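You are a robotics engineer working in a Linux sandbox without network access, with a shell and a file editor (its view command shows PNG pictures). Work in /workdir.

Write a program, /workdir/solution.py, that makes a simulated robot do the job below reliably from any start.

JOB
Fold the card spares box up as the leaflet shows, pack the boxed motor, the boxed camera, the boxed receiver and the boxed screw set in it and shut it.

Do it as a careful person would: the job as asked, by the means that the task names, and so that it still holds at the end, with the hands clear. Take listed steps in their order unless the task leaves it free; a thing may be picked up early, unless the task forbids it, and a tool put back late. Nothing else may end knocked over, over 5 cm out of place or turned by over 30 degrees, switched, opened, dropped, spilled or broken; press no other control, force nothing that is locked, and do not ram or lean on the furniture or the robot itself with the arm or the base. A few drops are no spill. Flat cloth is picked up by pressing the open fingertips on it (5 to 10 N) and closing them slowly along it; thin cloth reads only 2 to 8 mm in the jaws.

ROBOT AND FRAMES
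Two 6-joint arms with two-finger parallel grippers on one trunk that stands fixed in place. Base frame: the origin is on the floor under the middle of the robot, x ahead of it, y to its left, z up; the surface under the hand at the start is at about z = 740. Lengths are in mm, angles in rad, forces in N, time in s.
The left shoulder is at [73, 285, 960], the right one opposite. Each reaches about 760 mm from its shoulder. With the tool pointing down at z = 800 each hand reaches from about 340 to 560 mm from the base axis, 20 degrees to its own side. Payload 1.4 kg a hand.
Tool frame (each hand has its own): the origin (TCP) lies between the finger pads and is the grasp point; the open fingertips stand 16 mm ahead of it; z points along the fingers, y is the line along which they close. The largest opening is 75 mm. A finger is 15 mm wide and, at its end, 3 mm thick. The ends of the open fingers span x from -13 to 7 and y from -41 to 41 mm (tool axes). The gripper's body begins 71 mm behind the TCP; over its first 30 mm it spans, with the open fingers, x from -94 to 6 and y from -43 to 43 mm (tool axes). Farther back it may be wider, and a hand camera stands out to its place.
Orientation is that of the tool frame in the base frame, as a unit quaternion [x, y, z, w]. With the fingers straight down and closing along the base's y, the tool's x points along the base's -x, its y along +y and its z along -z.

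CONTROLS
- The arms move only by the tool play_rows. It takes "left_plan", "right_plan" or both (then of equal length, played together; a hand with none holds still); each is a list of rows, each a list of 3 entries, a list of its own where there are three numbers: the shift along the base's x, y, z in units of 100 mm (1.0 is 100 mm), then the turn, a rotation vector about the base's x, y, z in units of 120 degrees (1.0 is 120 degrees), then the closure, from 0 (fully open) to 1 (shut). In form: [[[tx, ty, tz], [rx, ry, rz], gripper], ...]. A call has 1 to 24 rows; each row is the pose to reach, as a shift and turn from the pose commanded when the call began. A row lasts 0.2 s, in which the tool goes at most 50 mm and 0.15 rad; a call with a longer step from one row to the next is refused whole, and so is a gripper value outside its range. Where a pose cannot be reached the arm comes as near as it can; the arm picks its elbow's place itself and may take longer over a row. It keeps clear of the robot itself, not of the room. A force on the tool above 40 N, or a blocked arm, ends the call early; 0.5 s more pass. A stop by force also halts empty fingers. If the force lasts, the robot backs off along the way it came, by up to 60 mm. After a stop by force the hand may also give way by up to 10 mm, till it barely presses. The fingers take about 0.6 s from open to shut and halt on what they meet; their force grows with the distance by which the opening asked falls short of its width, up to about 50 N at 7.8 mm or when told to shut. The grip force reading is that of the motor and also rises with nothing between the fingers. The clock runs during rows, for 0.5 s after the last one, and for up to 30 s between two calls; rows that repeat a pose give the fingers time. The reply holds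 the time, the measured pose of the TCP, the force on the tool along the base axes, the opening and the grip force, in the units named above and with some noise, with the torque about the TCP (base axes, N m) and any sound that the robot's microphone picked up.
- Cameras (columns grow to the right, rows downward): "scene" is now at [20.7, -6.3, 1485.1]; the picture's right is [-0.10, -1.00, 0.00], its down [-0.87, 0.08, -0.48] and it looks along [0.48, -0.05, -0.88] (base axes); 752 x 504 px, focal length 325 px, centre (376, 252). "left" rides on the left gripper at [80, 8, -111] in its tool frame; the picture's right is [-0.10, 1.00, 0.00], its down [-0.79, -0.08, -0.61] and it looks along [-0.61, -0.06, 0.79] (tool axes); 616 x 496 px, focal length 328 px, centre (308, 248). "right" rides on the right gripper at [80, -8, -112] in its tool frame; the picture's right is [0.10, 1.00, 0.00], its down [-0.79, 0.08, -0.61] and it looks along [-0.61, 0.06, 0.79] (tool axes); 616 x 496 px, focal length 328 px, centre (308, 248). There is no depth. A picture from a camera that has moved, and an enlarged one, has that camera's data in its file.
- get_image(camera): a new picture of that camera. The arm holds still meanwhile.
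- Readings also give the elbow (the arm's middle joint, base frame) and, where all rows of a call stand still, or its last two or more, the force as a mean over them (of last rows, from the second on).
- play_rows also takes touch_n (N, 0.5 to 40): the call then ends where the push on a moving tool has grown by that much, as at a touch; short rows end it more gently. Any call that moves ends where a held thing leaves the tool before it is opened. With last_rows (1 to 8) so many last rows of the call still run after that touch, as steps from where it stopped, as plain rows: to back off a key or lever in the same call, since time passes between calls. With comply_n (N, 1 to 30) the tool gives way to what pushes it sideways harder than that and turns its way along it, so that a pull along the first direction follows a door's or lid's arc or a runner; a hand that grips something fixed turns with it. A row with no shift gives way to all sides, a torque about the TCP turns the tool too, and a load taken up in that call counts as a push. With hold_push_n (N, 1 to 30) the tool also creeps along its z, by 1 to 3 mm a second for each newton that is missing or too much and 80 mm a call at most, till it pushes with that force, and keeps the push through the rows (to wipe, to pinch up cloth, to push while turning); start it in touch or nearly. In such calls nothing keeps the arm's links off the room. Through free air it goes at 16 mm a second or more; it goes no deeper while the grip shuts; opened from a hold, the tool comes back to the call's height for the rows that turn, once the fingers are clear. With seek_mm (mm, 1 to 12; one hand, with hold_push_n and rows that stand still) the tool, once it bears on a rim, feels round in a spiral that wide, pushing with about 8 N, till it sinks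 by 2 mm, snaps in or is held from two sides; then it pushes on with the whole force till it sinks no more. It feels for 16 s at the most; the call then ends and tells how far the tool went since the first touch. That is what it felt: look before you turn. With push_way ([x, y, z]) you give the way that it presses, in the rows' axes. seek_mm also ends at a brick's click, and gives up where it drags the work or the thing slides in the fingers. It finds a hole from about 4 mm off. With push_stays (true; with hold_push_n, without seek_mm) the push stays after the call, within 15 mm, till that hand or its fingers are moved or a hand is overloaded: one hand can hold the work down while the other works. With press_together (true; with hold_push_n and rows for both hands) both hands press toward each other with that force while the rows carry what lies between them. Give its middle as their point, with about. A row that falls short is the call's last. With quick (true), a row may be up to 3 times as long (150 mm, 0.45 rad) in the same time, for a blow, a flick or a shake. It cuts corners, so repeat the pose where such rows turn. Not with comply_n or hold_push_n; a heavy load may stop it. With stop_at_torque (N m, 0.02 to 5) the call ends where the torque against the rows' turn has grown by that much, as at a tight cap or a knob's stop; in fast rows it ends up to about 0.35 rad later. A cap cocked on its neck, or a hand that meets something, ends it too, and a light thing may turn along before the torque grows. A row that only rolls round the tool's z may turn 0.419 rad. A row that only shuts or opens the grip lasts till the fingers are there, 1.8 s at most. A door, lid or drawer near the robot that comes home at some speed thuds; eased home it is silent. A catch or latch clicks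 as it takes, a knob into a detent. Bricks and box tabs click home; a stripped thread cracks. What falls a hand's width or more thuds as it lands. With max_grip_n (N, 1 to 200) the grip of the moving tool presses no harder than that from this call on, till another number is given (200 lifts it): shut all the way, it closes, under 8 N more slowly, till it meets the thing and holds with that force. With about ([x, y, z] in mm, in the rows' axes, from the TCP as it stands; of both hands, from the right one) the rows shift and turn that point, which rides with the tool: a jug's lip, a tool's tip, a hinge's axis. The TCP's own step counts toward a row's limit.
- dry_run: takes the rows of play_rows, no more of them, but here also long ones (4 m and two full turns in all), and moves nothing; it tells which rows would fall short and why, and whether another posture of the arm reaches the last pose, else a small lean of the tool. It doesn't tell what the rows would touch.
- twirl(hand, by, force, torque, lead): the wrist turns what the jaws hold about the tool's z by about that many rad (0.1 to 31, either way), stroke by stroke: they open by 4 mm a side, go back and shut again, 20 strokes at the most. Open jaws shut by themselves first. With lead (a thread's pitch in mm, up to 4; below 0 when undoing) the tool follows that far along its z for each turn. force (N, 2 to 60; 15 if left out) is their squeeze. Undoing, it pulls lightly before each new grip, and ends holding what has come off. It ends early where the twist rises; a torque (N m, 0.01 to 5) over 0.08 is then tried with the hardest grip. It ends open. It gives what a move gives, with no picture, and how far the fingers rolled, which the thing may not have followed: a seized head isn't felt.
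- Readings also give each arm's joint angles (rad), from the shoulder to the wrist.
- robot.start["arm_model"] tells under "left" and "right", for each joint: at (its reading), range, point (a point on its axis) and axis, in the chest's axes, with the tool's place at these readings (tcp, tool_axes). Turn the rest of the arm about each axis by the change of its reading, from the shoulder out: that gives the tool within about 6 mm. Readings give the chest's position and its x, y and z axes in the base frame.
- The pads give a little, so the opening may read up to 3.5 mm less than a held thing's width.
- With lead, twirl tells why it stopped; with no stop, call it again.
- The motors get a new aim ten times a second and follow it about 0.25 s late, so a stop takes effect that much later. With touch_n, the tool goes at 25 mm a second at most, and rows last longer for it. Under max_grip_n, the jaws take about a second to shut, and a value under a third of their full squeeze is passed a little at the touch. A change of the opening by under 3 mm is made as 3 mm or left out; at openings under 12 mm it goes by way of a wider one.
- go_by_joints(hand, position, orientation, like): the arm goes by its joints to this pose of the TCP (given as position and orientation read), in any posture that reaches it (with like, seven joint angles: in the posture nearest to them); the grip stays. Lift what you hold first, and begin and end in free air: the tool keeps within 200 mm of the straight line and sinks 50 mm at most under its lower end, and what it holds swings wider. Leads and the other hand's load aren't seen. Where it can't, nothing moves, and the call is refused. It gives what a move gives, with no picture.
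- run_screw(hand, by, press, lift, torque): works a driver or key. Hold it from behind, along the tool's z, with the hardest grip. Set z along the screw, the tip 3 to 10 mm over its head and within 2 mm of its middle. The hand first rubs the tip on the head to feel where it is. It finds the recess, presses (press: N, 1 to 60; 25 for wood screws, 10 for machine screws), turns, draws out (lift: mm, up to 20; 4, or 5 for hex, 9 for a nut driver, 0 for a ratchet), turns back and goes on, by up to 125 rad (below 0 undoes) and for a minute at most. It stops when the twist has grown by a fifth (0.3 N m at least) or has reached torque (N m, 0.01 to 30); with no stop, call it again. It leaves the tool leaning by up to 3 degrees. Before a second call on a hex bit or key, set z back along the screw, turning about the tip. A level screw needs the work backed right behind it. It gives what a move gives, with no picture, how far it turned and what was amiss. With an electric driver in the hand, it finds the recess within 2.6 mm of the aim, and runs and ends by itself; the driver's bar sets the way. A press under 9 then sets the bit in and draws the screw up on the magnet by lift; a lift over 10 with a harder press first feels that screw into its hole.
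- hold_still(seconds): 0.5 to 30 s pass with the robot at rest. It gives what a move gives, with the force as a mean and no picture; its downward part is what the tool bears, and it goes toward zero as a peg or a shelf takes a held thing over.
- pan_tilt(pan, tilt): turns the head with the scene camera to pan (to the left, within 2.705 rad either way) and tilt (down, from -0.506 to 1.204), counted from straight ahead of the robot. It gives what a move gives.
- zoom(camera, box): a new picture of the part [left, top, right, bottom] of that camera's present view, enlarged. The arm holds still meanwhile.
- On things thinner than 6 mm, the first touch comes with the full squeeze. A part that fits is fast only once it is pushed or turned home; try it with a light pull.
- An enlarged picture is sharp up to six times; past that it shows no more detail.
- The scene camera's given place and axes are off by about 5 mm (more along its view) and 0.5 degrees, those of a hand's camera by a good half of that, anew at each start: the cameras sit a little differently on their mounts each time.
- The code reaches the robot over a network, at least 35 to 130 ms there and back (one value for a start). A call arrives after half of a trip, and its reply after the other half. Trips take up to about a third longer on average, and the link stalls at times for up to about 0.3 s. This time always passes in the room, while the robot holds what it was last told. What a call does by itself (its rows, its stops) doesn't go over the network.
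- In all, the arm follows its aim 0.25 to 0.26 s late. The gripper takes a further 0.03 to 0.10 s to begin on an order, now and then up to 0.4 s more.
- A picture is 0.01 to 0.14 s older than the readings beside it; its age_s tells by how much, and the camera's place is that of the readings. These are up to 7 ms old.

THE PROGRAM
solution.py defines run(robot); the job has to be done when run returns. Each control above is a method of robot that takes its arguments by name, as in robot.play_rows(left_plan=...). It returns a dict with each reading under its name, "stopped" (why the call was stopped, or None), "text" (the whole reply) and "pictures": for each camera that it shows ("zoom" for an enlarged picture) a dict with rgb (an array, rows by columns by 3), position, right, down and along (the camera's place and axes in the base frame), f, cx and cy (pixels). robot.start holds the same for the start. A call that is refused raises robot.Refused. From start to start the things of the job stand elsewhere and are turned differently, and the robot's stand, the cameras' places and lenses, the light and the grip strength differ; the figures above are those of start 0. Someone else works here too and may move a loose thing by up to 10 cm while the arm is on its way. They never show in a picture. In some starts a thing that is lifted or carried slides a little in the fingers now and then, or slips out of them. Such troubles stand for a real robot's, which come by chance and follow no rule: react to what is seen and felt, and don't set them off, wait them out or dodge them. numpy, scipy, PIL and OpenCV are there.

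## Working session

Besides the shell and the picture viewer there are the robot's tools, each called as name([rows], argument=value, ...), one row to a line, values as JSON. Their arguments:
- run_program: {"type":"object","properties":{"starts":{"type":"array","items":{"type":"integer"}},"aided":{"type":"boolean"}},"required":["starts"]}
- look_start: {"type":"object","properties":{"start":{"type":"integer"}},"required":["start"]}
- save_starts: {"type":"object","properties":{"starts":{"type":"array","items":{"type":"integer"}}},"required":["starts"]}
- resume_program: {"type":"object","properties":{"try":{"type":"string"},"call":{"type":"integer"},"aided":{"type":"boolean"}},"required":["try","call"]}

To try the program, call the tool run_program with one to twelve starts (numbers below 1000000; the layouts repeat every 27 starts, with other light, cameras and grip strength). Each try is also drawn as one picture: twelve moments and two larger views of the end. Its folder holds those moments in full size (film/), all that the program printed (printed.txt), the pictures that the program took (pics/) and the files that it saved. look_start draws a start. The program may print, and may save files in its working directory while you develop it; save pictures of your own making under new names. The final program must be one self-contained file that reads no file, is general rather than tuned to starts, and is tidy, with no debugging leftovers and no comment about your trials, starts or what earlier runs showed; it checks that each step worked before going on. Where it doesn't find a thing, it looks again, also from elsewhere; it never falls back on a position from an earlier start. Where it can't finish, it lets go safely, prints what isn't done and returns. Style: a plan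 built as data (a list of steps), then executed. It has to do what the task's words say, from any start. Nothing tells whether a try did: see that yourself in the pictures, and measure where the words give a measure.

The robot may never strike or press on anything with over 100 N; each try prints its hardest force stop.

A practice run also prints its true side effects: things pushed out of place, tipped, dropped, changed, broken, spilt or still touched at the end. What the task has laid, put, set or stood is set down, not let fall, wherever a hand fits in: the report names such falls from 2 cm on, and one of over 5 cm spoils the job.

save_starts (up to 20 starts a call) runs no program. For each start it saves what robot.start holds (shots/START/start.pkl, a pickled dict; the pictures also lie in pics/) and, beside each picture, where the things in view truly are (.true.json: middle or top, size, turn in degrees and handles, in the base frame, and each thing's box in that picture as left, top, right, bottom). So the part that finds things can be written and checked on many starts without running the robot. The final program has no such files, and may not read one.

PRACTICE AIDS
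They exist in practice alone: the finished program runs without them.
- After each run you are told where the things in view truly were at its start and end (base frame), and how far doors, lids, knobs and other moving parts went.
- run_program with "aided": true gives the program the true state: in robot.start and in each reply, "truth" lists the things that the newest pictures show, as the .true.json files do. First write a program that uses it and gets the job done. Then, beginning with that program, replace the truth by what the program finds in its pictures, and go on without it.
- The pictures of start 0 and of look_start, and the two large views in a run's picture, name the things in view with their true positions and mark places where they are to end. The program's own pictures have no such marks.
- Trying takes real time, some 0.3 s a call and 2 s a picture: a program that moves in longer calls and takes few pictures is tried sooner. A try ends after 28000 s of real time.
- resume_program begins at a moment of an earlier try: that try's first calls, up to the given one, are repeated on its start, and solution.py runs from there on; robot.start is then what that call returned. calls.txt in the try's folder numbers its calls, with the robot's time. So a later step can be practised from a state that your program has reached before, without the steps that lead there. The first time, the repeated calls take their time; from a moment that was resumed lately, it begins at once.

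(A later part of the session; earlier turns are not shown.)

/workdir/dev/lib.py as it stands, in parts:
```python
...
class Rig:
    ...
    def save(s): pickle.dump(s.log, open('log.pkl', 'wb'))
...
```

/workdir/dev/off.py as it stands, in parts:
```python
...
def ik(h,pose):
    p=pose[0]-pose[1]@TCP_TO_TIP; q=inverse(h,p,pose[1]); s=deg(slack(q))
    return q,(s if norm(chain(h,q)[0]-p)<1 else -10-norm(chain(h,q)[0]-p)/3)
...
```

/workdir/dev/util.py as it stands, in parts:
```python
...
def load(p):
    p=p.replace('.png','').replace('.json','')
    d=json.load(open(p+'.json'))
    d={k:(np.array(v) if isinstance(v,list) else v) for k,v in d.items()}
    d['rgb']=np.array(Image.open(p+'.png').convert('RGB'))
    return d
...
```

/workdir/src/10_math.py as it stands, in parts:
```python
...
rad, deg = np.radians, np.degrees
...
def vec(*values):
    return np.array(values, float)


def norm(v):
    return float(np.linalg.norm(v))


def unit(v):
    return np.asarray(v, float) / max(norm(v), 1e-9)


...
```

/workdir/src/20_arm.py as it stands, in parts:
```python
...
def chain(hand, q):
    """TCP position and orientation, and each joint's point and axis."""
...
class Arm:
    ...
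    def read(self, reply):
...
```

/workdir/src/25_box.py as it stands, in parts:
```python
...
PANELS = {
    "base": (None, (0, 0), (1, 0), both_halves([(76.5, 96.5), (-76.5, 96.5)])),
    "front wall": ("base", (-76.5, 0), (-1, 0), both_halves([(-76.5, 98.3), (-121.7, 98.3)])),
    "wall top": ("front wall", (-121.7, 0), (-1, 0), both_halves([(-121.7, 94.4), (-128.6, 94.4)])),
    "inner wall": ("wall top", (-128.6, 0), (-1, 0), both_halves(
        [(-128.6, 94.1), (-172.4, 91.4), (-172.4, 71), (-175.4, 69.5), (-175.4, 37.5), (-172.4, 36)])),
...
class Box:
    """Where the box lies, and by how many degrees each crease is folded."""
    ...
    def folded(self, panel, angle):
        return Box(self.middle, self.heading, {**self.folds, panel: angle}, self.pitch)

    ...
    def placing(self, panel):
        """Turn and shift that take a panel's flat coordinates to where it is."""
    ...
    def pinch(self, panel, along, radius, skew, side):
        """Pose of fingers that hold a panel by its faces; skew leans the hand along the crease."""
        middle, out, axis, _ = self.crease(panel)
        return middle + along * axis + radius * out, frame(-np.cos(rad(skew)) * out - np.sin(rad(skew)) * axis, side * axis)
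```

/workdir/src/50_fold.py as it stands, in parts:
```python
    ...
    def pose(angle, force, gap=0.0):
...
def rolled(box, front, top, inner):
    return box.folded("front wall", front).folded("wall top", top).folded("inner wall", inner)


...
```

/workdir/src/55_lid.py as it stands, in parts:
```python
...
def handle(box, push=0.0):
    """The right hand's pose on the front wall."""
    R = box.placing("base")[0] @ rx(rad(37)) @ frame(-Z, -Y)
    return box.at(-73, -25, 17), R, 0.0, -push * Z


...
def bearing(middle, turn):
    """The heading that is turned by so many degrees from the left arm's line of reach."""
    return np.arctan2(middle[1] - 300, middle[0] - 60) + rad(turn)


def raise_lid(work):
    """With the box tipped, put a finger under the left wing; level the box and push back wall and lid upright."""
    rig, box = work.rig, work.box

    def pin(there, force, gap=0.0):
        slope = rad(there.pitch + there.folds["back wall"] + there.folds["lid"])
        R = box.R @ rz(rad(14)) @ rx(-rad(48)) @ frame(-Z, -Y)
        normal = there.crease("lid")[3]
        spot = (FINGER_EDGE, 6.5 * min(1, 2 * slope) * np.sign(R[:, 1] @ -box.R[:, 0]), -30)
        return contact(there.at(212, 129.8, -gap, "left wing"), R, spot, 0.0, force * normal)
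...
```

```bash
cd /workdir; python3 - <<'EOF'
from PIL import Image
import glob
S=[1,4,8,13,17,22]
W=Image.new('RGB',(3*600,2*402))
for i,s in enumerate(S):
    f=sorted(glob.glob(f'shots/{s}/pics/*scene.png'))[0]
    W.paste(Image.open(f).convert('RGB').resize((600,402)),(i%3*600,i//3*402))
W.save('pics/m.png')
EOF
cat src/30_vision.py src/40_calib.py
```

```text
# ---------------------------------------------------------------- seeing the flat blank

HALF_OUTLINE = [
    (303, 76.3), (265.5, 87.6), (265.5, 93.2), (259, 93.2), (245, 129.8), (169.3, 129.8), (152, 120.8),
    (139, 111), (130, 100), (128, 93.2), (122.7, 93.2), (122.7, 97.2), (73.3, 97.2), (73.3, 100.2),
    (126.2, 100.2), (126.2, 130.3), (106.5, 140.3), (73.3, 140.3), (73.3, 142.1), (-73.3, 142.1),
    (-73.3, 140.3), (-112.5, 140.3), (-132.7, 130.3), (-132.7, 100.2), (-73.3, 100.2), (-73.3, 98.3),
    (-123, 98.3), (-123, 94.4), (-172.4, 91.4), (-172.4, 71), (-175.4, 69.5), (-175.4, 37.5), (-172.4, 36)]
OUTLINE = np.array(HALF_OUTLINE + [(u, -v) for u, v in HALF_OUTLINE[::-1]])


class Camera:
    """A picture with the pinhole that took it; the columns of R are right, down and along."""

    def __init__(self, rgb, p, R, f, centre):
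        self.rgb, self.p, self.R, self.f, self.centre = rgb, p, R, f, centre

    @classmethod
    def of(cls, picture):
        axes = np.column_stack([picture["right"], picture["down"], picture["along"]])
        return cls(np.asarray(picture["rgb"]), np.array(picture["position"], float), expm(logm(axes)),
                   float(picture["f"]), vec(picture["cx"], picture["cy"]))

    def placed(self, p, R):
        return Camera(self.rgb, p, R, self.f, self.centre)

    def nudged(self, x):
        return self.placed(self.p + x[3:], expm(x[:3]) @ self.R)

    def project(self, points):
        local = (points - self.p) @ self.R
        return self.centre + self.f * local[..., :2] / np.maximum(local[..., 2:], 1.0)

    def plan_view(self, image, corner, size, scale, z):
        """The image as seen from above on the level z; rows run along x, columns along y."""
        x, y = np.meshgrid(*(c + np.arange(0, s, scale) for c, s in zip(corner, size)), indexing="ij")
        pixels = self.project(np.stack([x, y, np.full(x.shape, z)], -1)).astype(np.float32) - 0.5
        return cv2.remap(image, pixels[..., 0], pixels[..., 1], cv2.INTER_LINEAR, borderMode=cv2.BORDER_REPLICATE)

    def blocked(self):
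        """Where the picture shows the black hands, with a margin."""
        value = cv2.blur(self.rgb.max(2), (3, 3))
        dark = (value < 0.36 * np.percentile(value, 97)).astype(np.uint8)
        return cv2.dilate(cv2.morphologyEx(dark, cv2.MORPH_OPEN, np.ones((7, 7))), np.ones((9, 9)))


def sample(image, pixels, order=1, outside=0.0):
    return map_coordinates(image, [pixels[..., 1] - 0.5, pixels[..., 0] - 0.5], order=order, cval=outside)


def outline_points(middle, angle):
    """Points along the flat blank's rim, their outward normals, and which of them face a slit."""
    points, normals = [], []
    for a, b in zip(OUTLINE, np.roll(OUTLINE, -1, 0)):
        length = norm(b - a)
        along = (b - a) / length
        for t in np.linspace(1.5, length - 1.5, int(length / 3) if length > 8 else 0):
            points.append([*(a + t * along), CARD])
            normals.append([along[1], -along[0], 0])
    points, normals = np.array(points), np.array(normals)
    slit = (np.abs(np.abs(points[:, 1]) - 99) < 2.5) & (np.abs(normals[:, 1]) > 0.99)
    return points @ rz(angle).T + vec(*middle, TABLE), normals @ rz(angle).T, slit


def image_normals(camera, points, tangents, outward):
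    pixels = camera.project(points)
    t = camera.project(points + tangents) - pixels
    n = np.stack([t[:, 1], -t[:, 0]], 1) / np.maximum(np.linalg.norm(t, axis=1), 1e-9)[:, None]
    return pixels, n * np.sign(np.sum(n * (camera.project(points + outward) - pixels), 1))[:, None]


def find_edges(image, blocked, pixels, normals, reach, least):
    """Offset along each normal to the steepest fall in brightness, and whether there is one."""
    steps = np.arange(-reach, reach + 0.1, 0.5)
    spots = pixels[:, None] + normals[:, None] * steps[None, :, None]
    fall = -np.gradient(sample(image, spots), axis=1) * (1 - sample(blocked, spots, 0, 1))
    fall[:, [0, -1]] = 0
    row, best = np.arange(len(pixels)), np.clip(fall.argmax(1), 1, len(steps) - 2)
    a, b, c = fall[row, best - 1], fall[row, best], fall[row, best + 1]
    offset = steps[best] + 0.25 * np.clip((a - c) / (a - 2 * b + c - 1e-9), -2, 2)
    return offset, (b > least) & (a > 0) & (c > 0)


def robust_step(jacobian, offsets, prior, wide, narrow):
    """Least squares that gives outliers less and less say; also the information matrix."""
    x = np.zeros(jacobian.shape[1])
    for scale in np.geomspace(wide, narrow, 8):
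        weight = (1 + ((offsets - jacobian @ x) / scale) ** 2) ** -1.5
        information = jacobian.T @ (jacobian * weight[:, None]) + prior
        x = np.linalg.solve(information, jacobian.T @ (weight * offsets))
    return x, information


def log_blue(camera, blur):
    return cv2.GaussianBlur(np.log(camera.rgb[..., 2].astype(np.float32) + 15), (0, 0), blur)


def search_blank(camera):
    """Rough middle and heading of the flat blank in a picture of the scene camera."""
    scale, corner, half = 3.0, vec(-120, -560), 112
    view = camera.plan_view(log_blue(camera, 1.0), corner, (1110, 1350), scale, TABLE + CARD)
    view = np.clip(view, np.percentile(view, 99) - 0.75, None)
    best = (-np.inf, None, None)
    for angle in rad(np.arange(-60, 61, 2.5)):
        inside = np.zeros((2 * half + 1, 2 * half + 1), np.float32)
        polygon = OUTLINE @ rz(angle)[:2, :2].T / scale + half
        cv2.fillPoly(inside, [np.round(polygon[:, ::-1]).astype(np.int32)], 1)
        template = inside - cv2.GaussianBlur(inside, (0, 0), 4)
        _, score, _, (col, row) = cv2.minMaxLoc(cv2.matchTemplate(view, template, cv2.TM_CCORR))
        if score > best[0]:
            best = (score, corner + scale * vec(row + half, col + half), angle)
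    return best[1:]


def search_camera(camera, pivot, middle, angle):
    """Rough pose of a hand camera that may be turned by some degrees about the fingertips."""
    points, normals, slit = outline_points(middle, angle)
    points, normals = points[~slit][::3], normals[~slit][::3]
    image, blocked = log_blue(camera, 1.5), camera.blocked()
    random = np.random.default_rng(0)
    mean, spread = np.zeros(6), np.diag(np.r_[rad([4.5, 4.5, 3]), 8, 8, 6] ** 2)

    def candidate(x):
        return camera.placed(pivot + expm(x[:3]) @ (camera.p - pivot) + x[3:], expm(x[:3]) @ camera.R)

    for gap in (14, 10, 7, 5, 3.5):
        pairs = np.array([points - gap * normals, points + gap * normals])
        tried = random.multivariate_normal(mean, spread, 1200)
        pixels = np.array([candidate(x).project(pairs) for x in tried])
        value, seen = sample(image, pixels, 0), sample(blocked, pixels, 0, 1).max(1) == 0
        score = np.sum(seen * (np.clip(value[:, 0] - value[:, 1], 0, 0.35) - 0.1), 1)
        elite = tried[np.argsort(-score)[:40]]
        mean, spread = elite.mean(0), 1.5 * np.cov(elite.T)
    return candidate(mean)


def fit_camera(camera, middle, angle, reaches=(14, 9, 6, 4, 3, 3)):
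    """Camera pose that lays the blank's rim on its edges, its covariance and the count of hits."""
    points, normals, slit = outline_points(middle, angle)
    tangents, blocked = np.cross(Z, normals), camera.blocked()
    coarse = log_blue(camera, 2.0)
    fine = cv2.GaussianBlur(camera.rgb[..., 2].astype(np.float32), (0, 0), 0.7)
    probes = np.diag([1e-4] * 3 + [1e-2] * 3)
    for reach in reaches:
        pixels, n = image_normals(camera, points, tangents, normals)
        if reach > 6:
            offsets, found = find_edges(coarse, blocked, pixels, n, reach, 0.015)
            found &= ~slit
        else:
            offsets, found = find_edges(fine, blocked, pixels, n, reach, 4.0)
        jacobian = np.stack([np.sum((camera.nudged(d).project(points) - pixels) * n, 1) / d.sum() for d in probes], 1)
        x, information = robust_step(jacobian[found], offsets[found], np.diag([1.0] * 3 + [1e-3] * 3),
                                     reach / 2, max(reach / 15, 0.4))
        camera = camera.nudged(x)
    hits = int(np.sum(np.abs(offsets - jacobian @ x)[found] < 0.6))
    return camera, np.linalg.inv(information), hits


# ---------------------------------------------------------------- finding the blank, calibrating the arms

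# Wrist pitch, swing and roll (degrees) of the views from which a hand looks at the blank.
CALIBRATION_VIEWS = [(85, 0, 0), (75, 25, 60), (55, -15, 100), (95, -25, 45), (60, 0, 0), (95, 25, -45),
                     (55, 15, -100), (75, -25, -60), (90, 0, -90), (70, 20, 0), (90, 0, 90), (70, -20, 0)]


def rest_pose(hand):
    return vec(300, 345 * SIDE[hand], 985), ry(rad(-12)) @ DOWN, 0.0


def park(rig, hands=HANDS):
    rig.travel({hand: rest_pose(hand) for hand in hands})


def blank_corners(middle, angle, margin=25):
    grown = OUTLINE + margin * np.sign(OUTLINE)
    return np.c_[grown, np.zeros(len(grown))] @ rz(angle).T + vec(*middle, TABLE)


def find_blank(rig):
    """Middle and heading of the flat blank; levels the scene camera on it."""
    wide = rig.overview([(x, y, TABLE) for x in (120, 820) for y in (-250, 500)])
    middle, angle = search_blank(wide)
    close = rig.overview(blank_corners(middle, angle))
    fitted, _, hits = fit_camera(close, middle, angle)
    if hits < 250:
        return None
    rig.scene = rig.scene.placed(fitted.p, fitted.R)
    return middle, angle


def viewpoint(arm, target, pitch, swing, roll):
    """A pose with these wrist angles from which the hand camera sees target, or None."""
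    toward = unit((target - arm.base) * vec(1, 1, 0))
    R = rz(np.arctan2(toward[1], toward[0])) @ ry(rad(pitch)) @ rz(rad(swing)) @ rx(rad(roll)) @ TOOL_AT_ZERO
    sight = R @ arm.mount[1] @ unit([0, -0.22, 1])
    offset = R @ (arm.mount[0] - TCP_TO_TIP)
    if sight[2] > -0.35:
        return None
    tip = target - sight * (105 + offset[2]) / -sight[2] - offset
    for retreat in range(0, 200, 15):
        if slack(arm.joints(tip - retreat * toward, R)) > 0.15:
            return tip - retreat * toward, R, 0.0
    return None


def fit_arm(arm, views):
    """Adapt the arm's errors to views of (joint readings, camera pose, covariance); their misfits."""
    whiteners = []
    for q, p, _, covariance in views:
        _, _, points, axes = chain(arm.hand, q)
        play = np.c_[axes, np.cross(axes, p - points)].T * rad([0.1, 0.04, 0.05, 0.1, 0.1, 0.1])
        floor = np.diag(np.r_[rad([0.05] * 3), 0.2, 0.2, 0.2] ** 2)
        whiteners.append(np.linalg.inv(np.linalg.cholesky(covariance + play @ play.T + floor)))

    def misfits(x):
        rows = []
        for (q, p, R, _), whitener in zip(views, whiteners):
            lens_p, lens_R = arm.lens(q, arm.ERROR_MEAN + x * arm.ERROR_SPREAD)
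            rows.append(whitener @ np.r_[logm(lens_R @ R.T), lens_p - p])
        return np.array(rows)

    x = (arm.error - arm.ERROR_MEAN) / arm.ERROR_SPREAD
    x = least_squares(lambda x: np.r_[misfits(x).ravel(), x], x, loss="soft_l1", f_scale=2.0, max_nfev=15).x
    arm.error = arm.ERROR_MEAN + x * arm.ERROR_SPREAD
    return np.sqrt(np.mean(misfits(x) ** 2, 1))


def calibrate(rig, hand, middle, angle):
    """Look at the flat blank from several sides to learn where the fingertips truly are."""
    arm, views = rig.arm[hand], []
    target = vec(*middle, TABLE) + rz(angle) @ vec(10, 0, 0)
    for angles in CALIBRATION_VIEWS:
        pose = viewpoint(arm, target, *angles)
        if pose is None:
            continue
        rig.travel({hand: pose})
        camera = rig.look(hand)
        if len(views) < 2:
            camera = search_camera(camera, arm.pose()[0], middle, angle)
        camera, covariance, hits = fit_camera(camera, middle, angle)
        dbg("view", hand, angles, hits, "lag", arm.pose()[0] - pose[0], deg(arm.q - arm.goal))
        if hits > 110 and np.sqrt(covariance.diagonal()[3:].max()) < 3:
            views.append((arm.q, camera.p, camera.R, covariance))
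            misfit = fit_arm(arm, views)
            if len(views) >= 8:
                break
    park(rig, [hand])
    if len(views) < 5 or np.median(misfit) > 2.5:
        raise Failed("the %s hand's camera could not be set against the blank" % hand)
    dbg(hand, "misfit", misfit, "err", deg(arm.error[:9]), arm.error[9:12], arm.error[15:18], "band", deg(arm.band), deg(arm.bias))
```

View /workdir/pics/m.png

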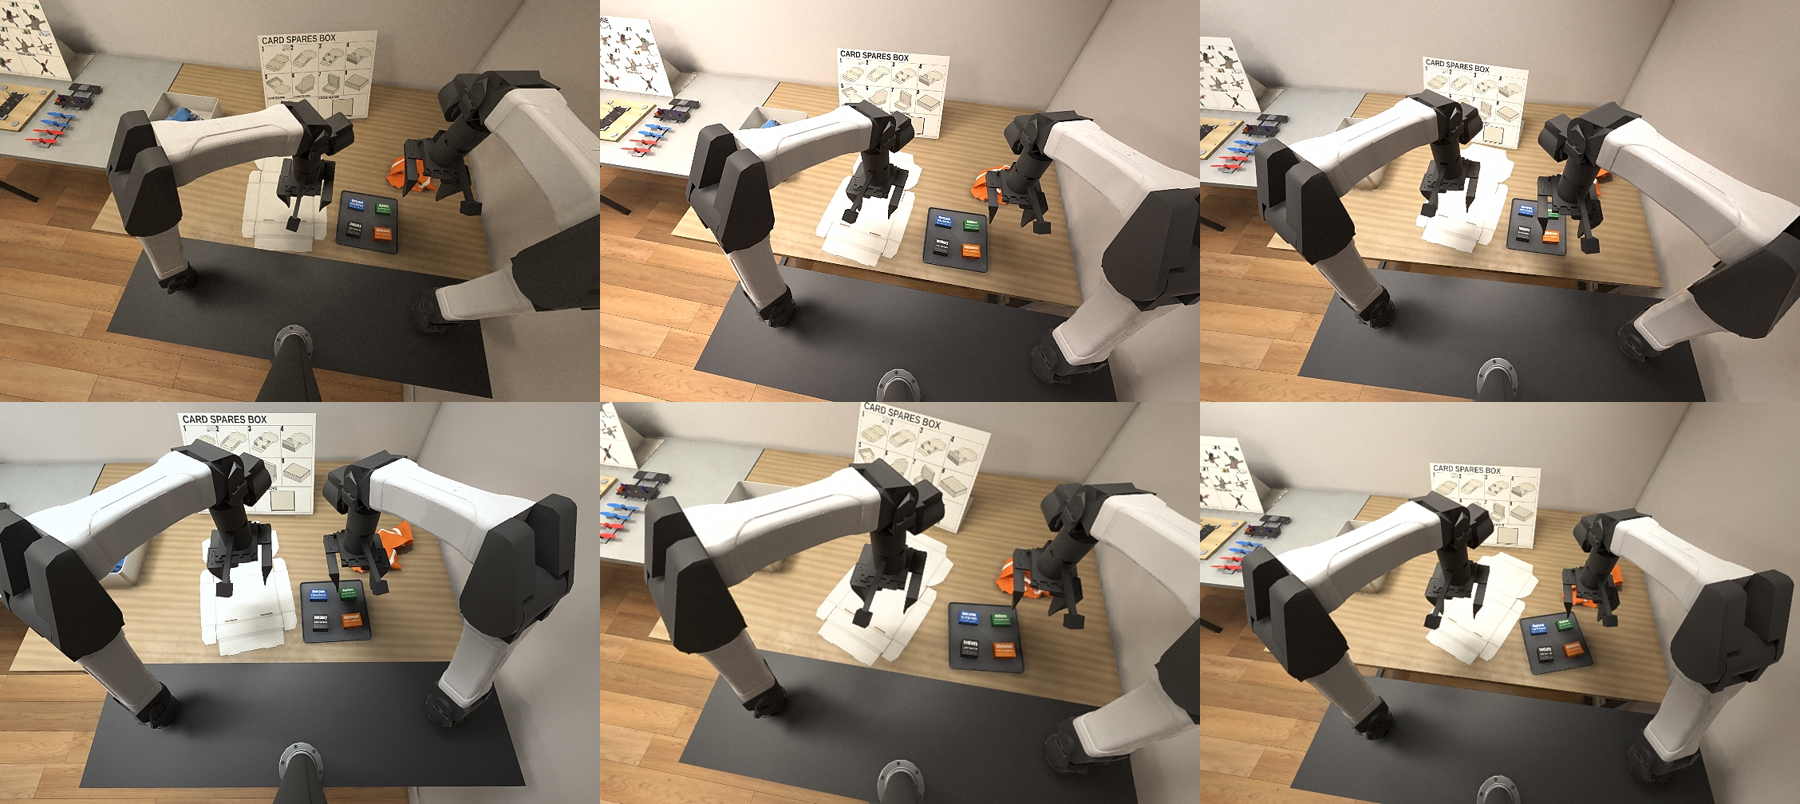

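```bash
cd /workdir; ls runs/006_start1/pics | head -20; python3 - <<'EOF'
import pickle,glob,json,numpy as np
from PIL import Image
exec(open('dev/off.py').read())
# find hand-camera pictures which see the tub corner
best=[]
for f in sorted(glob.glob('runs/0[0-3]*_start1/pics/*left*.json')+glob.glob('runs/0[0-3]*_start1/pics/*right*.json')):
    if 'true' in f: continue
    d=json.load(open(f))
    try: p=np.array(d['position']);R=np.column_stack([d['right'],d['down'],d['along']])
    except Exception as e: print(d);break
    l=(np.array([470,440,860])-p)@R
    if l[2]>50:
        uv=l[:2]/l[2]*d['f']
        if abs(uv[0])<280 and abs(uv[1])<220: best.append((f,uv))
print(len(best),best[:12])
EOF
```

```text
1 [('runs/022_start1/pics/061_left.json', array([-31.9, 146.1]))]ls: cannot access 'runs/006_start1/pics': No such file or directory
```

```bash
cd /workdir; ls runs | tr '\n' ' '; ls runs/028_start1/pics | head -5; ls runs/006*; python3 - <<'EOF'
from PIL import Image
a=Image.open('runs/022_start1/pics/061_left.png').convert('RGB')
b=Image.open('runs/040_start1/pics/424_zoom.png').convert('RGB')
c=Image.open('shots/1/pics/000_scene.png').convert('RGB').crop((150,80,330,200)).resize((756,504),Image.BICUBIC)
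W=Image.new('RGB',(616+752+756,504)); W.paste(a,(0,0)); W.paste(b,(616,0)); W.paste(c,(616+752,0)); W.save('pics/m.png')
EOF
```

```text
003_start0 004_start0 005_start1 005_start14 005_start25 006_start1 007_start1 008_start1 009_start1 010_start1 011_start1 012_start1 013_start1 014_start1 015_start1 016_start1 017_start1 018_start1 019_start1 020_start1 021_start1 022_start1 023_start1 024_start1 025_start1 026_start1 027_start1 028_start1 029_start1 030_start1 031_start1 032_start1 033_start1 034_start1 035_start1 036_start1 037_start1 038_start1 039_start1 040_start1 059_zoom.json
059_zoom.png
069_zoom.json
069_zoom.png
096_zoom.json
calls.txt
film.png
log.pkl
out.txt
printed.txt
solution.py
```

View /workdir/pics/m.png

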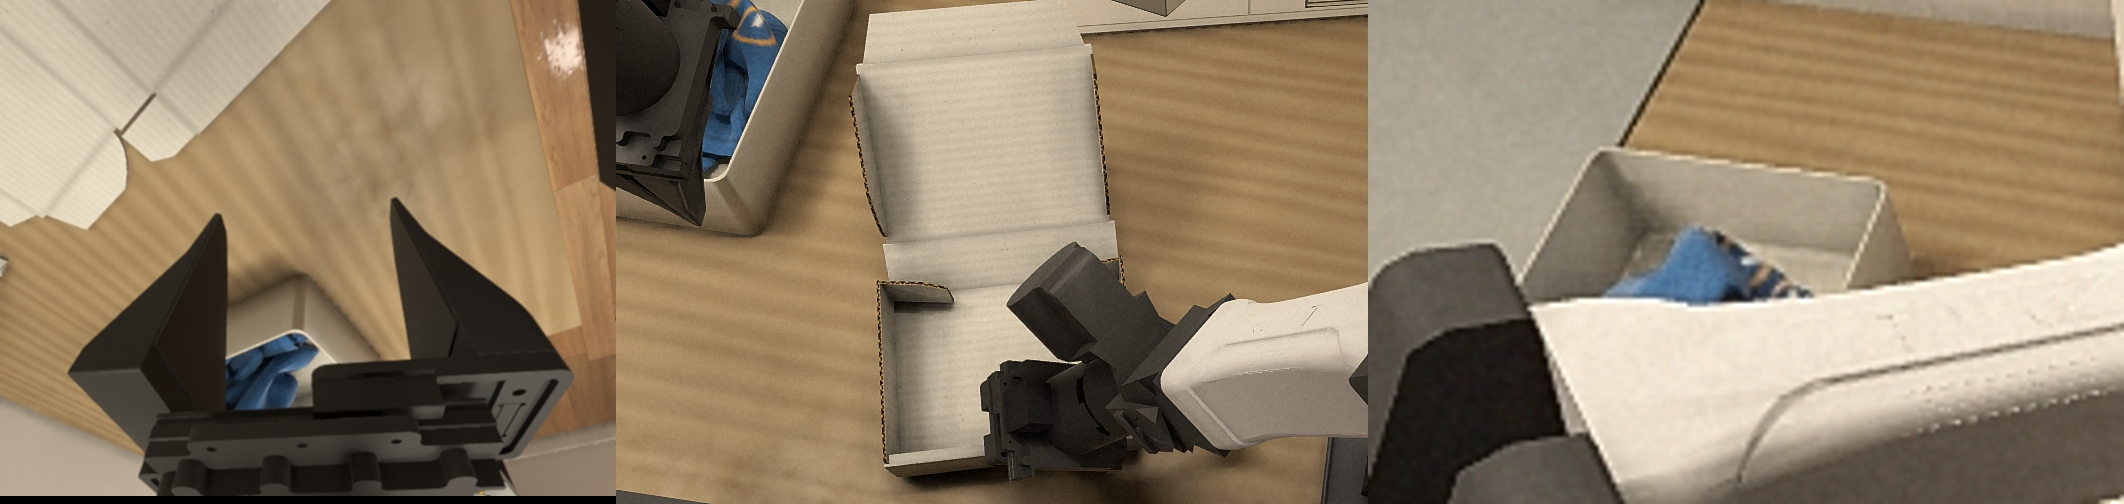

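```bash
cd /workdir; python3 - <<'EOF'
import pickle,glob,json,numpy as np
exec(open('dev/off.py').read())
def cams(run):
    L=pickle.load(open(f'runs/{run}/log.pkl','rb'))['cams']; return L
def ray(c,u,v): return c['p'], unit(c['R']@np.r_[(np.array([u,v])-c['centre'])/c['f'],1])
A=[c for c in cams('022_start1') if c['kind']=='left']; print([c['n'] for c in A], sorted(glob.glob('runs/022_start1/pics/*left.png')))
B=cams('040_start1')[0]
def at(r,z): return r[0]+r[1]*(z-r[0][2])/r[1][2]
print('foot',at(ray(B,141,236),740))
for z in (840,860,880,900): print(z,at(ray(B,106,179),z),at(ray(B,192,0),z))
for a in A:
    print(a['n'],'foot',at(ray(a,300,273),740),[at(ray(a,302,330),z) for z in (840,860,880)])
EOF
```

```text
[45, 47, 60] ['runs/022_start1/pics/058_left.png', 'runs/022_start1/pics/061_left.png', 'runs/022_start1/pics/078_left.png']
foot [417.8 434.3 740. ]
840 [408.5 421.3 840. ] [591.8 413.6 840. ]
860 [396.5 408.8 860. ] [574.2 401.4 860. ]
880 [384.4 396.4 880. ] [556.5 389.2 880. ]
900 [372.4 383.9 900. ] [538.8 376.9 900. ]
45 foot [395.9 179.6 740. ] [array([392.4, 190.2, 840. ]), array([382.8, 192.9, 860. ]), array([373.3, 195.6, 880. ])]
47 foot [435.6 448.1 740. ] [array([419.9, 431.7, 840. ]), array([405.8, 410.5, 860. ]), array([391.6, 389.2, 880. ])]
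60 foot [350.3 279.  740. ] [array([341.7, 273.8, 840. ]), array([340.5, 267.2, 860. ]), array([339.2, 260.7, 880. ])]
```

```bash
cd /workdir
cat > dev/plan.py <<'EOF'
exec(open('/workdir/dev/off.py').read())
def hull(o):
    L = []
    for z in (0, 8, 16, 24, 32, 40, 48, 56, 64, 72, 85):
        for x in np.linspace(max(-94, -6 - .93 * z), 6, 2 + z // 12):
            for k in (-1, 1): L.append((x, k * min(45, o / 2 + 3 + .12 * z + .0016 * z * z), -z, 0))
    L += [(x, y, z, 0) for x in (-94, -68, -42, -16, 10) for y in (-25, 0, 25) for z in (-87, -110)]
    L += [(x, y, z, 0) for x in (-72, -44, -16) for y in (-45, 45) for z in (-87, -110)]
    L += [(-44, 0, z, 29) for z in (-125, -150)] + [(80, 0, -127, 19), (20, 0, -135, 6), (50, 0, -131, 6)]
    return np.array(L, float)
HULL = {}
def body(h, pose):
    q, s = ik(h, pose); o = round(pose[2]) if len(pose) > 2 else 0
    L = HULL.setdefault(o, hull(o)) if o not in HULL else HULL[o]; pts = chain(h, q)[2]
    W = np.c_[pose[0] + L[:, :3] @ pose[1].T, L[:, 3]]
    return np.r_[W, [[*pts[4], 42], [*pts[3], 45]] + [[*(pts[3] + t * (pts[2] - pts[3])), 38] for t in (.25, .5, .75, 1)]], s, -np.r_[L[:, 2], [-200] * 6]
def boxdist(c, lo, hi):
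    d = np.maximum(np.array(lo) - c[:, :3], c[:, :3] - np.array(hi)); return (np.linalg.norm(np.maximum(d, 0), axis=1) + np.minimum(d.max(1), 0) - c[:, 3]).min()
def panel_dist(box, panel, c):
    R, p = box.placing(panel); l = (c[:, :3] - p) @ R; P = np.array(PANELS[panel][3], float); e = np.roll(P, -1, 0) - P
    n = np.c_[e[:, 1], -e[:, 0]] / np.linalg.norm(e, axis=1)[:, None]; n *= np.sign(np.sum(n * (P - P.mean(0)), 1))[:, None]
    out = ((l[:, None, :2] - P[None]) * n[None]).sum(2).max(1)
    return out, l[:, 2] - 1.5
class Room:
    def __init__(s, dx=0, dy=0): s.tray = vec(339 + dx, -173 + dy); s.edge = 160 + dx; s.tub = vec(388 + dx, 398 + dy); s.leaf = 704 + dx
    def clear(s, c):
        return dict(tub=boxdist(c, (*s.tub, 0), (900, 900, 872)), tray=boxdist(c, (*(s.tray - 85), 0), (*(s.tray + 85), 775)), leaf=s.leaf - (c[:, 0] + c[:, 3]).max(), plate=boxdist(c, (-500, -500, 800), (147, 500, 893)))
    def box(s, b):
        P = np.array([b.at(u, v, 0) for u in (-78, 0, 78) for v in (-99, 99)]); c = np.c_[P, np.zeros(6)]; c[:, 2] = 745
        Q = np.array([[*b.at(*uv, 0, k), 0] for k in ('lid', 'tuck', 'left wing', 'right wing') for uv in PANELS[k][3]]); d = s.clear(Q)
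        return dict(btray=min(d['tray'], boxdist(c, (*(s.tray - 108), 0), (*(s.tray + 108), 775))), bedge=P[:, 0].min() - s.edge + 10, btub=d['tub'], bleaf=d['leaf'])
ROOMS = [Room(0, 0), Room(-10, -45), Room(115, -45), Room(115, 95), Room(-10, 95)]
def check(room, items):
    """items: (box, {hand: pose}, panels to keep clear of) -> dict of margins"""
    m = {}
    def put(k, v): m[k] = min(m.get(k, 999), v)
    for box, poses, panels in items:
        B = {}
        for h, p in poses.items():
            c, s, depth = body(h, p); B[h] = c; put('slack' + h[0], s)
            for k, v in room.clear(c).items(): put(k, v)
            put('table', (c[depth > 30, 2] - c[depth > 30, 3]).min() - 740)
            for k in panels.get(h, ()):
                out, n = panel_dist(box, k, c[depth > 20]); put(k, (np.hypot(np.maximum(out, 0), n) - c[depth > 20, 3]).min() if k not in panels.get('signed', ()) else (np.maximum(out, n) - c[depth > 20, 3]).min())
        if len(B) == 2:
            a, b = B['left'][::2], B['right'][::2]; put('hands', (np.linalg.norm(a[:, None, :3] - b[None, :, :3], axis=2) - a[:, None, 3] - b[None, :, 3]).min())
        for k, v in room.box(box).items(): put(k, v)
    return m
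NEED = dict(slackl=(0, 1), slackr=(0, 1), hands=(20, .5), tub=(5, .5), tray=(0, .8), leaf=(10, .5), plate=(0, .8), table=(0, 1), btray=(0, 1), bedge=(0, 1), btub=(0, .5), bleaf=(10, .5))
def score(m): return min((v - NEED.get(k, (-3, 1.5))[0]) * NEED.get(k, (-3, 1.5))[1] for k, v in m.items())
def show(m): return ' '.join('%s=%.0f' % (k, v) for k, v in m.items() if (v - NEED.get(k, (-3, 1.5))[0]) * NEED.get(k, (-3, 1.5))[1] < 16)
def opt(f, lo, hi, n=60, it=9, seed=0):
    r = np.random.default_rng(seed); lo, hi = np.array(lo, float), np.array(hi, float); X_ = r.uniform(lo, hi, (3 * n, len(lo))); best = (-999, None)
    for i in range(it):
        s = np.array([score(f(x)) for x in X_]); o = np.argsort(-s)
        if s[o[0]] > best[0]: best = (s[o[0]], X_[o[0]])
        E = np.r_[X_[o[:n // 6]], [best[1]]]; X_ = np.clip(r.multivariate_normal((E.mean(0) + best[1]) / 2, 1.5 * np.cov(E.T) + np.diag((hi - lo) * .01) ** 2, n), lo, hi)
    return best
BUILT = dict(dict.fromkeys(PANELS, 0.), **{k: 90. for k in PANELS if 'side' in k or 'ear' in k or k in ('front wall', 'wall top', 'inner wall')})
EOF
cat > /tmp/s1.py <<'EOF'
exec(open('/workdir/dev/plan.py').read())
import sys
def tuck(room, x, wings, top=150):
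    bx, by, hd, B, along, skew = x
    b = Box((bx, by), rad(hd), dict(BUILT, **{'back wall': B, 'lid': 5, 'left wing': wings, 'right wing': wings}))
    it = []
    for a, r, o in ((45, 60, 40), (45, 20, 0), (80, 20, 0), (115, 20, 0), (top, 20, 0)):
        t = b.folded('tuck', a); it.append((t, {'left': (*t.pinch('tuck', along, r, skew, -1), o), 'right': handle(b)[:3]}, {'left': ('lid', 'left wing', 'right wing'), 'signed': ('lid',) + (('left wing', 'right wing') if wings == 0 else ())}))
    return check(room, it)
wings = float(sys.argv[1])
for room in ROOMS:
    for top in (150,):
        s, x = opt(lambda x: tuck(room, x, wings, top), (280, -20, -60, 25, -68, -85), (480, 260, 50, 65, 68, 20), it=7)
        print(wings, room.tray, '%.0f' % s, x, 'bearing%+.0f' % (x[2] - deg(bearing(x[:2], 0))), show(tuck(room, x, wings, top)), flush=True)
EOF
time (python3 /tmp/s1.py 0 > /tmp/o1 & python3 /tmp/s1.py 88 > /tmp/o2; wait); cat /tmp/o1 /tmp/o2
```

```text
0.0 [ 339. -173.] 4 [428.7  48.5  49.7  25.   49.6 -41.6] bearing+84 slackl=4 leaf=18 slackr=4 btray=7 bleaf=31
0.0 [ 329. -218.] 4 [416.4  14.5   5.2  38.6 -68.  -78.5] bearing+44 slackl=4 tray=16 leaf=26 lid=4 left wing=-0
0.0 [ 454. -218.] 5 [452.3  68.1  47.9  25.3  56.4 -49.7] bearing+78 slackl=5 tub=17 lid=2 left wing=2 slackr=7 btub=31
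0.0 [454. -78.] -6 [399.7 154.   40.4  25.   68.  -51.5] bearing+64 slackl=-6 tray=16 lid=-1 left wing=-1 btray=-2 bedge=11
0.0 [329. -78.] -1 [440.5  83.5  49.2  29.5  68.  -51.7] bearing+79 slackl=-1 tray=-1 leaf=10 lid=-1 left wing=-1 slackr=8 bleaf=13
88.0 [ 339. -173.] 1 [458.5  48.9  48.   26.6  30.5 -49.3] bearing+80 slackl=1 leaf=12 lid=5 left wing=3 slackr=4 bleaf=16
88.0 [ 329. -218.] 6 [407.7  24.2   5.6  37.9 -65.3 -85. ] bearing+44 slackl=6 tub=25 tray=16 leaf=23 lid=2 left wing=1
88.0 [ 454. -218.] 7 [454.5  11.6   6.8  45.7 -65.6 -85. ] bearing+43 slackl=9 tray=16 lid=2 left wing=2 btray=14
88.0 [454. -78.] 5 [480.  167.   19.3  44.6 -48.6 -84.1] bearing+37 slackl=5 tub=30 tray=16 lid=0 left wing=0
88.0 [329. -78.] 2 [480.  -20.   23.3  55.5 -35.5 -81.9] bearing+61 slackl=2 tray=3 lid=-1 left wing=0 btray=10 bleaf=17
real	1m34.253s
user	3m1.695s
sys	0m0.205s
```

```bash
cd /workdir; cat > /tmp/s1.py <<'EOF'
exec(open('/workdir/dev/plan.py').read())
import sys
def flap(room, x, panel, top=150):
    bx, by, hd, B, along, skew = x
    other = {'tuck': ('left wing', 'right wing'), 'left wing': ('tuck', 'right wing'), 'right wing': ('tuck',)}[panel]
    b = Box((bx, by), rad(hd), dict(BUILT, **{'back wall': B, 'lid': 3}, **({} if panel == 'tuck' else dict.fromkeys(other, 88))))
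    side = 1 if panel == 'right wing' else -1
    it = []
    for a, r, o, B_ in ((45, 62, 40, max(B, 15)), (45, 20, 0, max(B, 15)), (80, 20, 0, B), (115, 20, 0, B), (top, 20, 0, B)):
        t = b.folded(panel, a).folded('back wall', B_); it.append((t, {'left': (*t.pinch(panel, along, r, skew, side), o), 'right': handle(b)[:3]}, {'left': ('lid', 'left back ear', 'right back ear') + other, 'signed': ('lid',) + (other if panel == 'tuck' else ())}))
    return check(room, it)
for panel in sys.argv[1:]:
  for room in ROOMS:
    a = 68 if panel == 'tuck' else 28
    s, x = opt(lambda x: flap(room, x, panel), (280, -20, -60, 0, -a, -70), (480, 260, 70, 20 if panel == 'tuck' else 35, a, 50), it=7)
    print(panel, room.tray, '%.0f' % s, x, 'bearing%+.0f' % (x[2] - deg(bearing(x[:2], 0))), show(flap(room, x, panel)), flush=True)
EOF
time (python3 /tmp/s1.py tuck 'left wing' > /tmp/o1 & python3 /tmp/s1.py 'right wing' > /tmp/o2; wait); cat /tmp/o1 /tmp/o2
```

```text
tuck [ 339. -173.] 14 [315.   80.6  52.9  18.3  54.8 -21.9] bearing+94 slackl=14 tub=34 tray=18 slackr=15 hands=51
tuck [ 329. -218.] 13 [280.   30.7  50.1   0.   68.  -27.9] bearing+101 tub=34 tray=16 slackr=16 bedge=14
tuck [ 454. -218.] 5 [410.1  24.3  47.4  20.    9.9 -37.6] bearing+86 slackl=6 tub=17 tray=16 slackr=5 btray=10
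tuck [454. -78.] 6 [399.  156.3  56.4   4.9  12.3 -40.7] bearing+79 slackl=6 tub=21 tray=16 slackr=7 btray=7 bedge=8
tuck [329. -78.] 13 [301.5 164.   54.6   0.   68.  -30. ] bearing+84 slackl=14 tub=30 tray=16 table=16 btray=13
left wing [ 339. -173.] 24 [338.4 104.1 -18.6   3.5  -7.  -23.7] bearing+17 
left wing [ 329. -218.] 22 [319.5  67.  -20.6   6.4  -7.1 -22.2] bearing+21 
left wing [ 454. -218.] 8 [397.1 104.3  24.9   4.7 -10.6 -41.4] bearing+55 slackl=9 tub=20 table=8 left back ear=6
left wing [454. -78.] 22 [384.3 154.8   0.2   3.9  -0.  -26.5] bearing+24 
left wing [329. -78.] 22 [316.8 188.6 -11.5   8.7  14.9 -29.8] bearing+12 
right wing [ 339. -173.] 17 [297.6 255.6 -10.   13.7   0.8  20.3] bearing+1 
right wing [ 329. -218.] 13 [310.4 240.4 -16.7  11.2   5.7  15.1] bearing-3 tub=34 tuck=6 hands=45
right wing [ 454. -218.] 7 [417.5 253.4 -19.4  35.  -12.5   1.4] bearing-12 slackl=10 tuck=2 hands=34 btub=28
right wing [454. -78.] 7 [380.2 260.  -19.4   3.6  19.7  13.3] bearing-12 hands=33 bedge=9
right wing [329. -78.] 17 [295.6 259.1  -7.4   0.   23.9  17.2] bearing+2 
real	3m15.981s
user	4m40.826s
sys	0m0.157s
```

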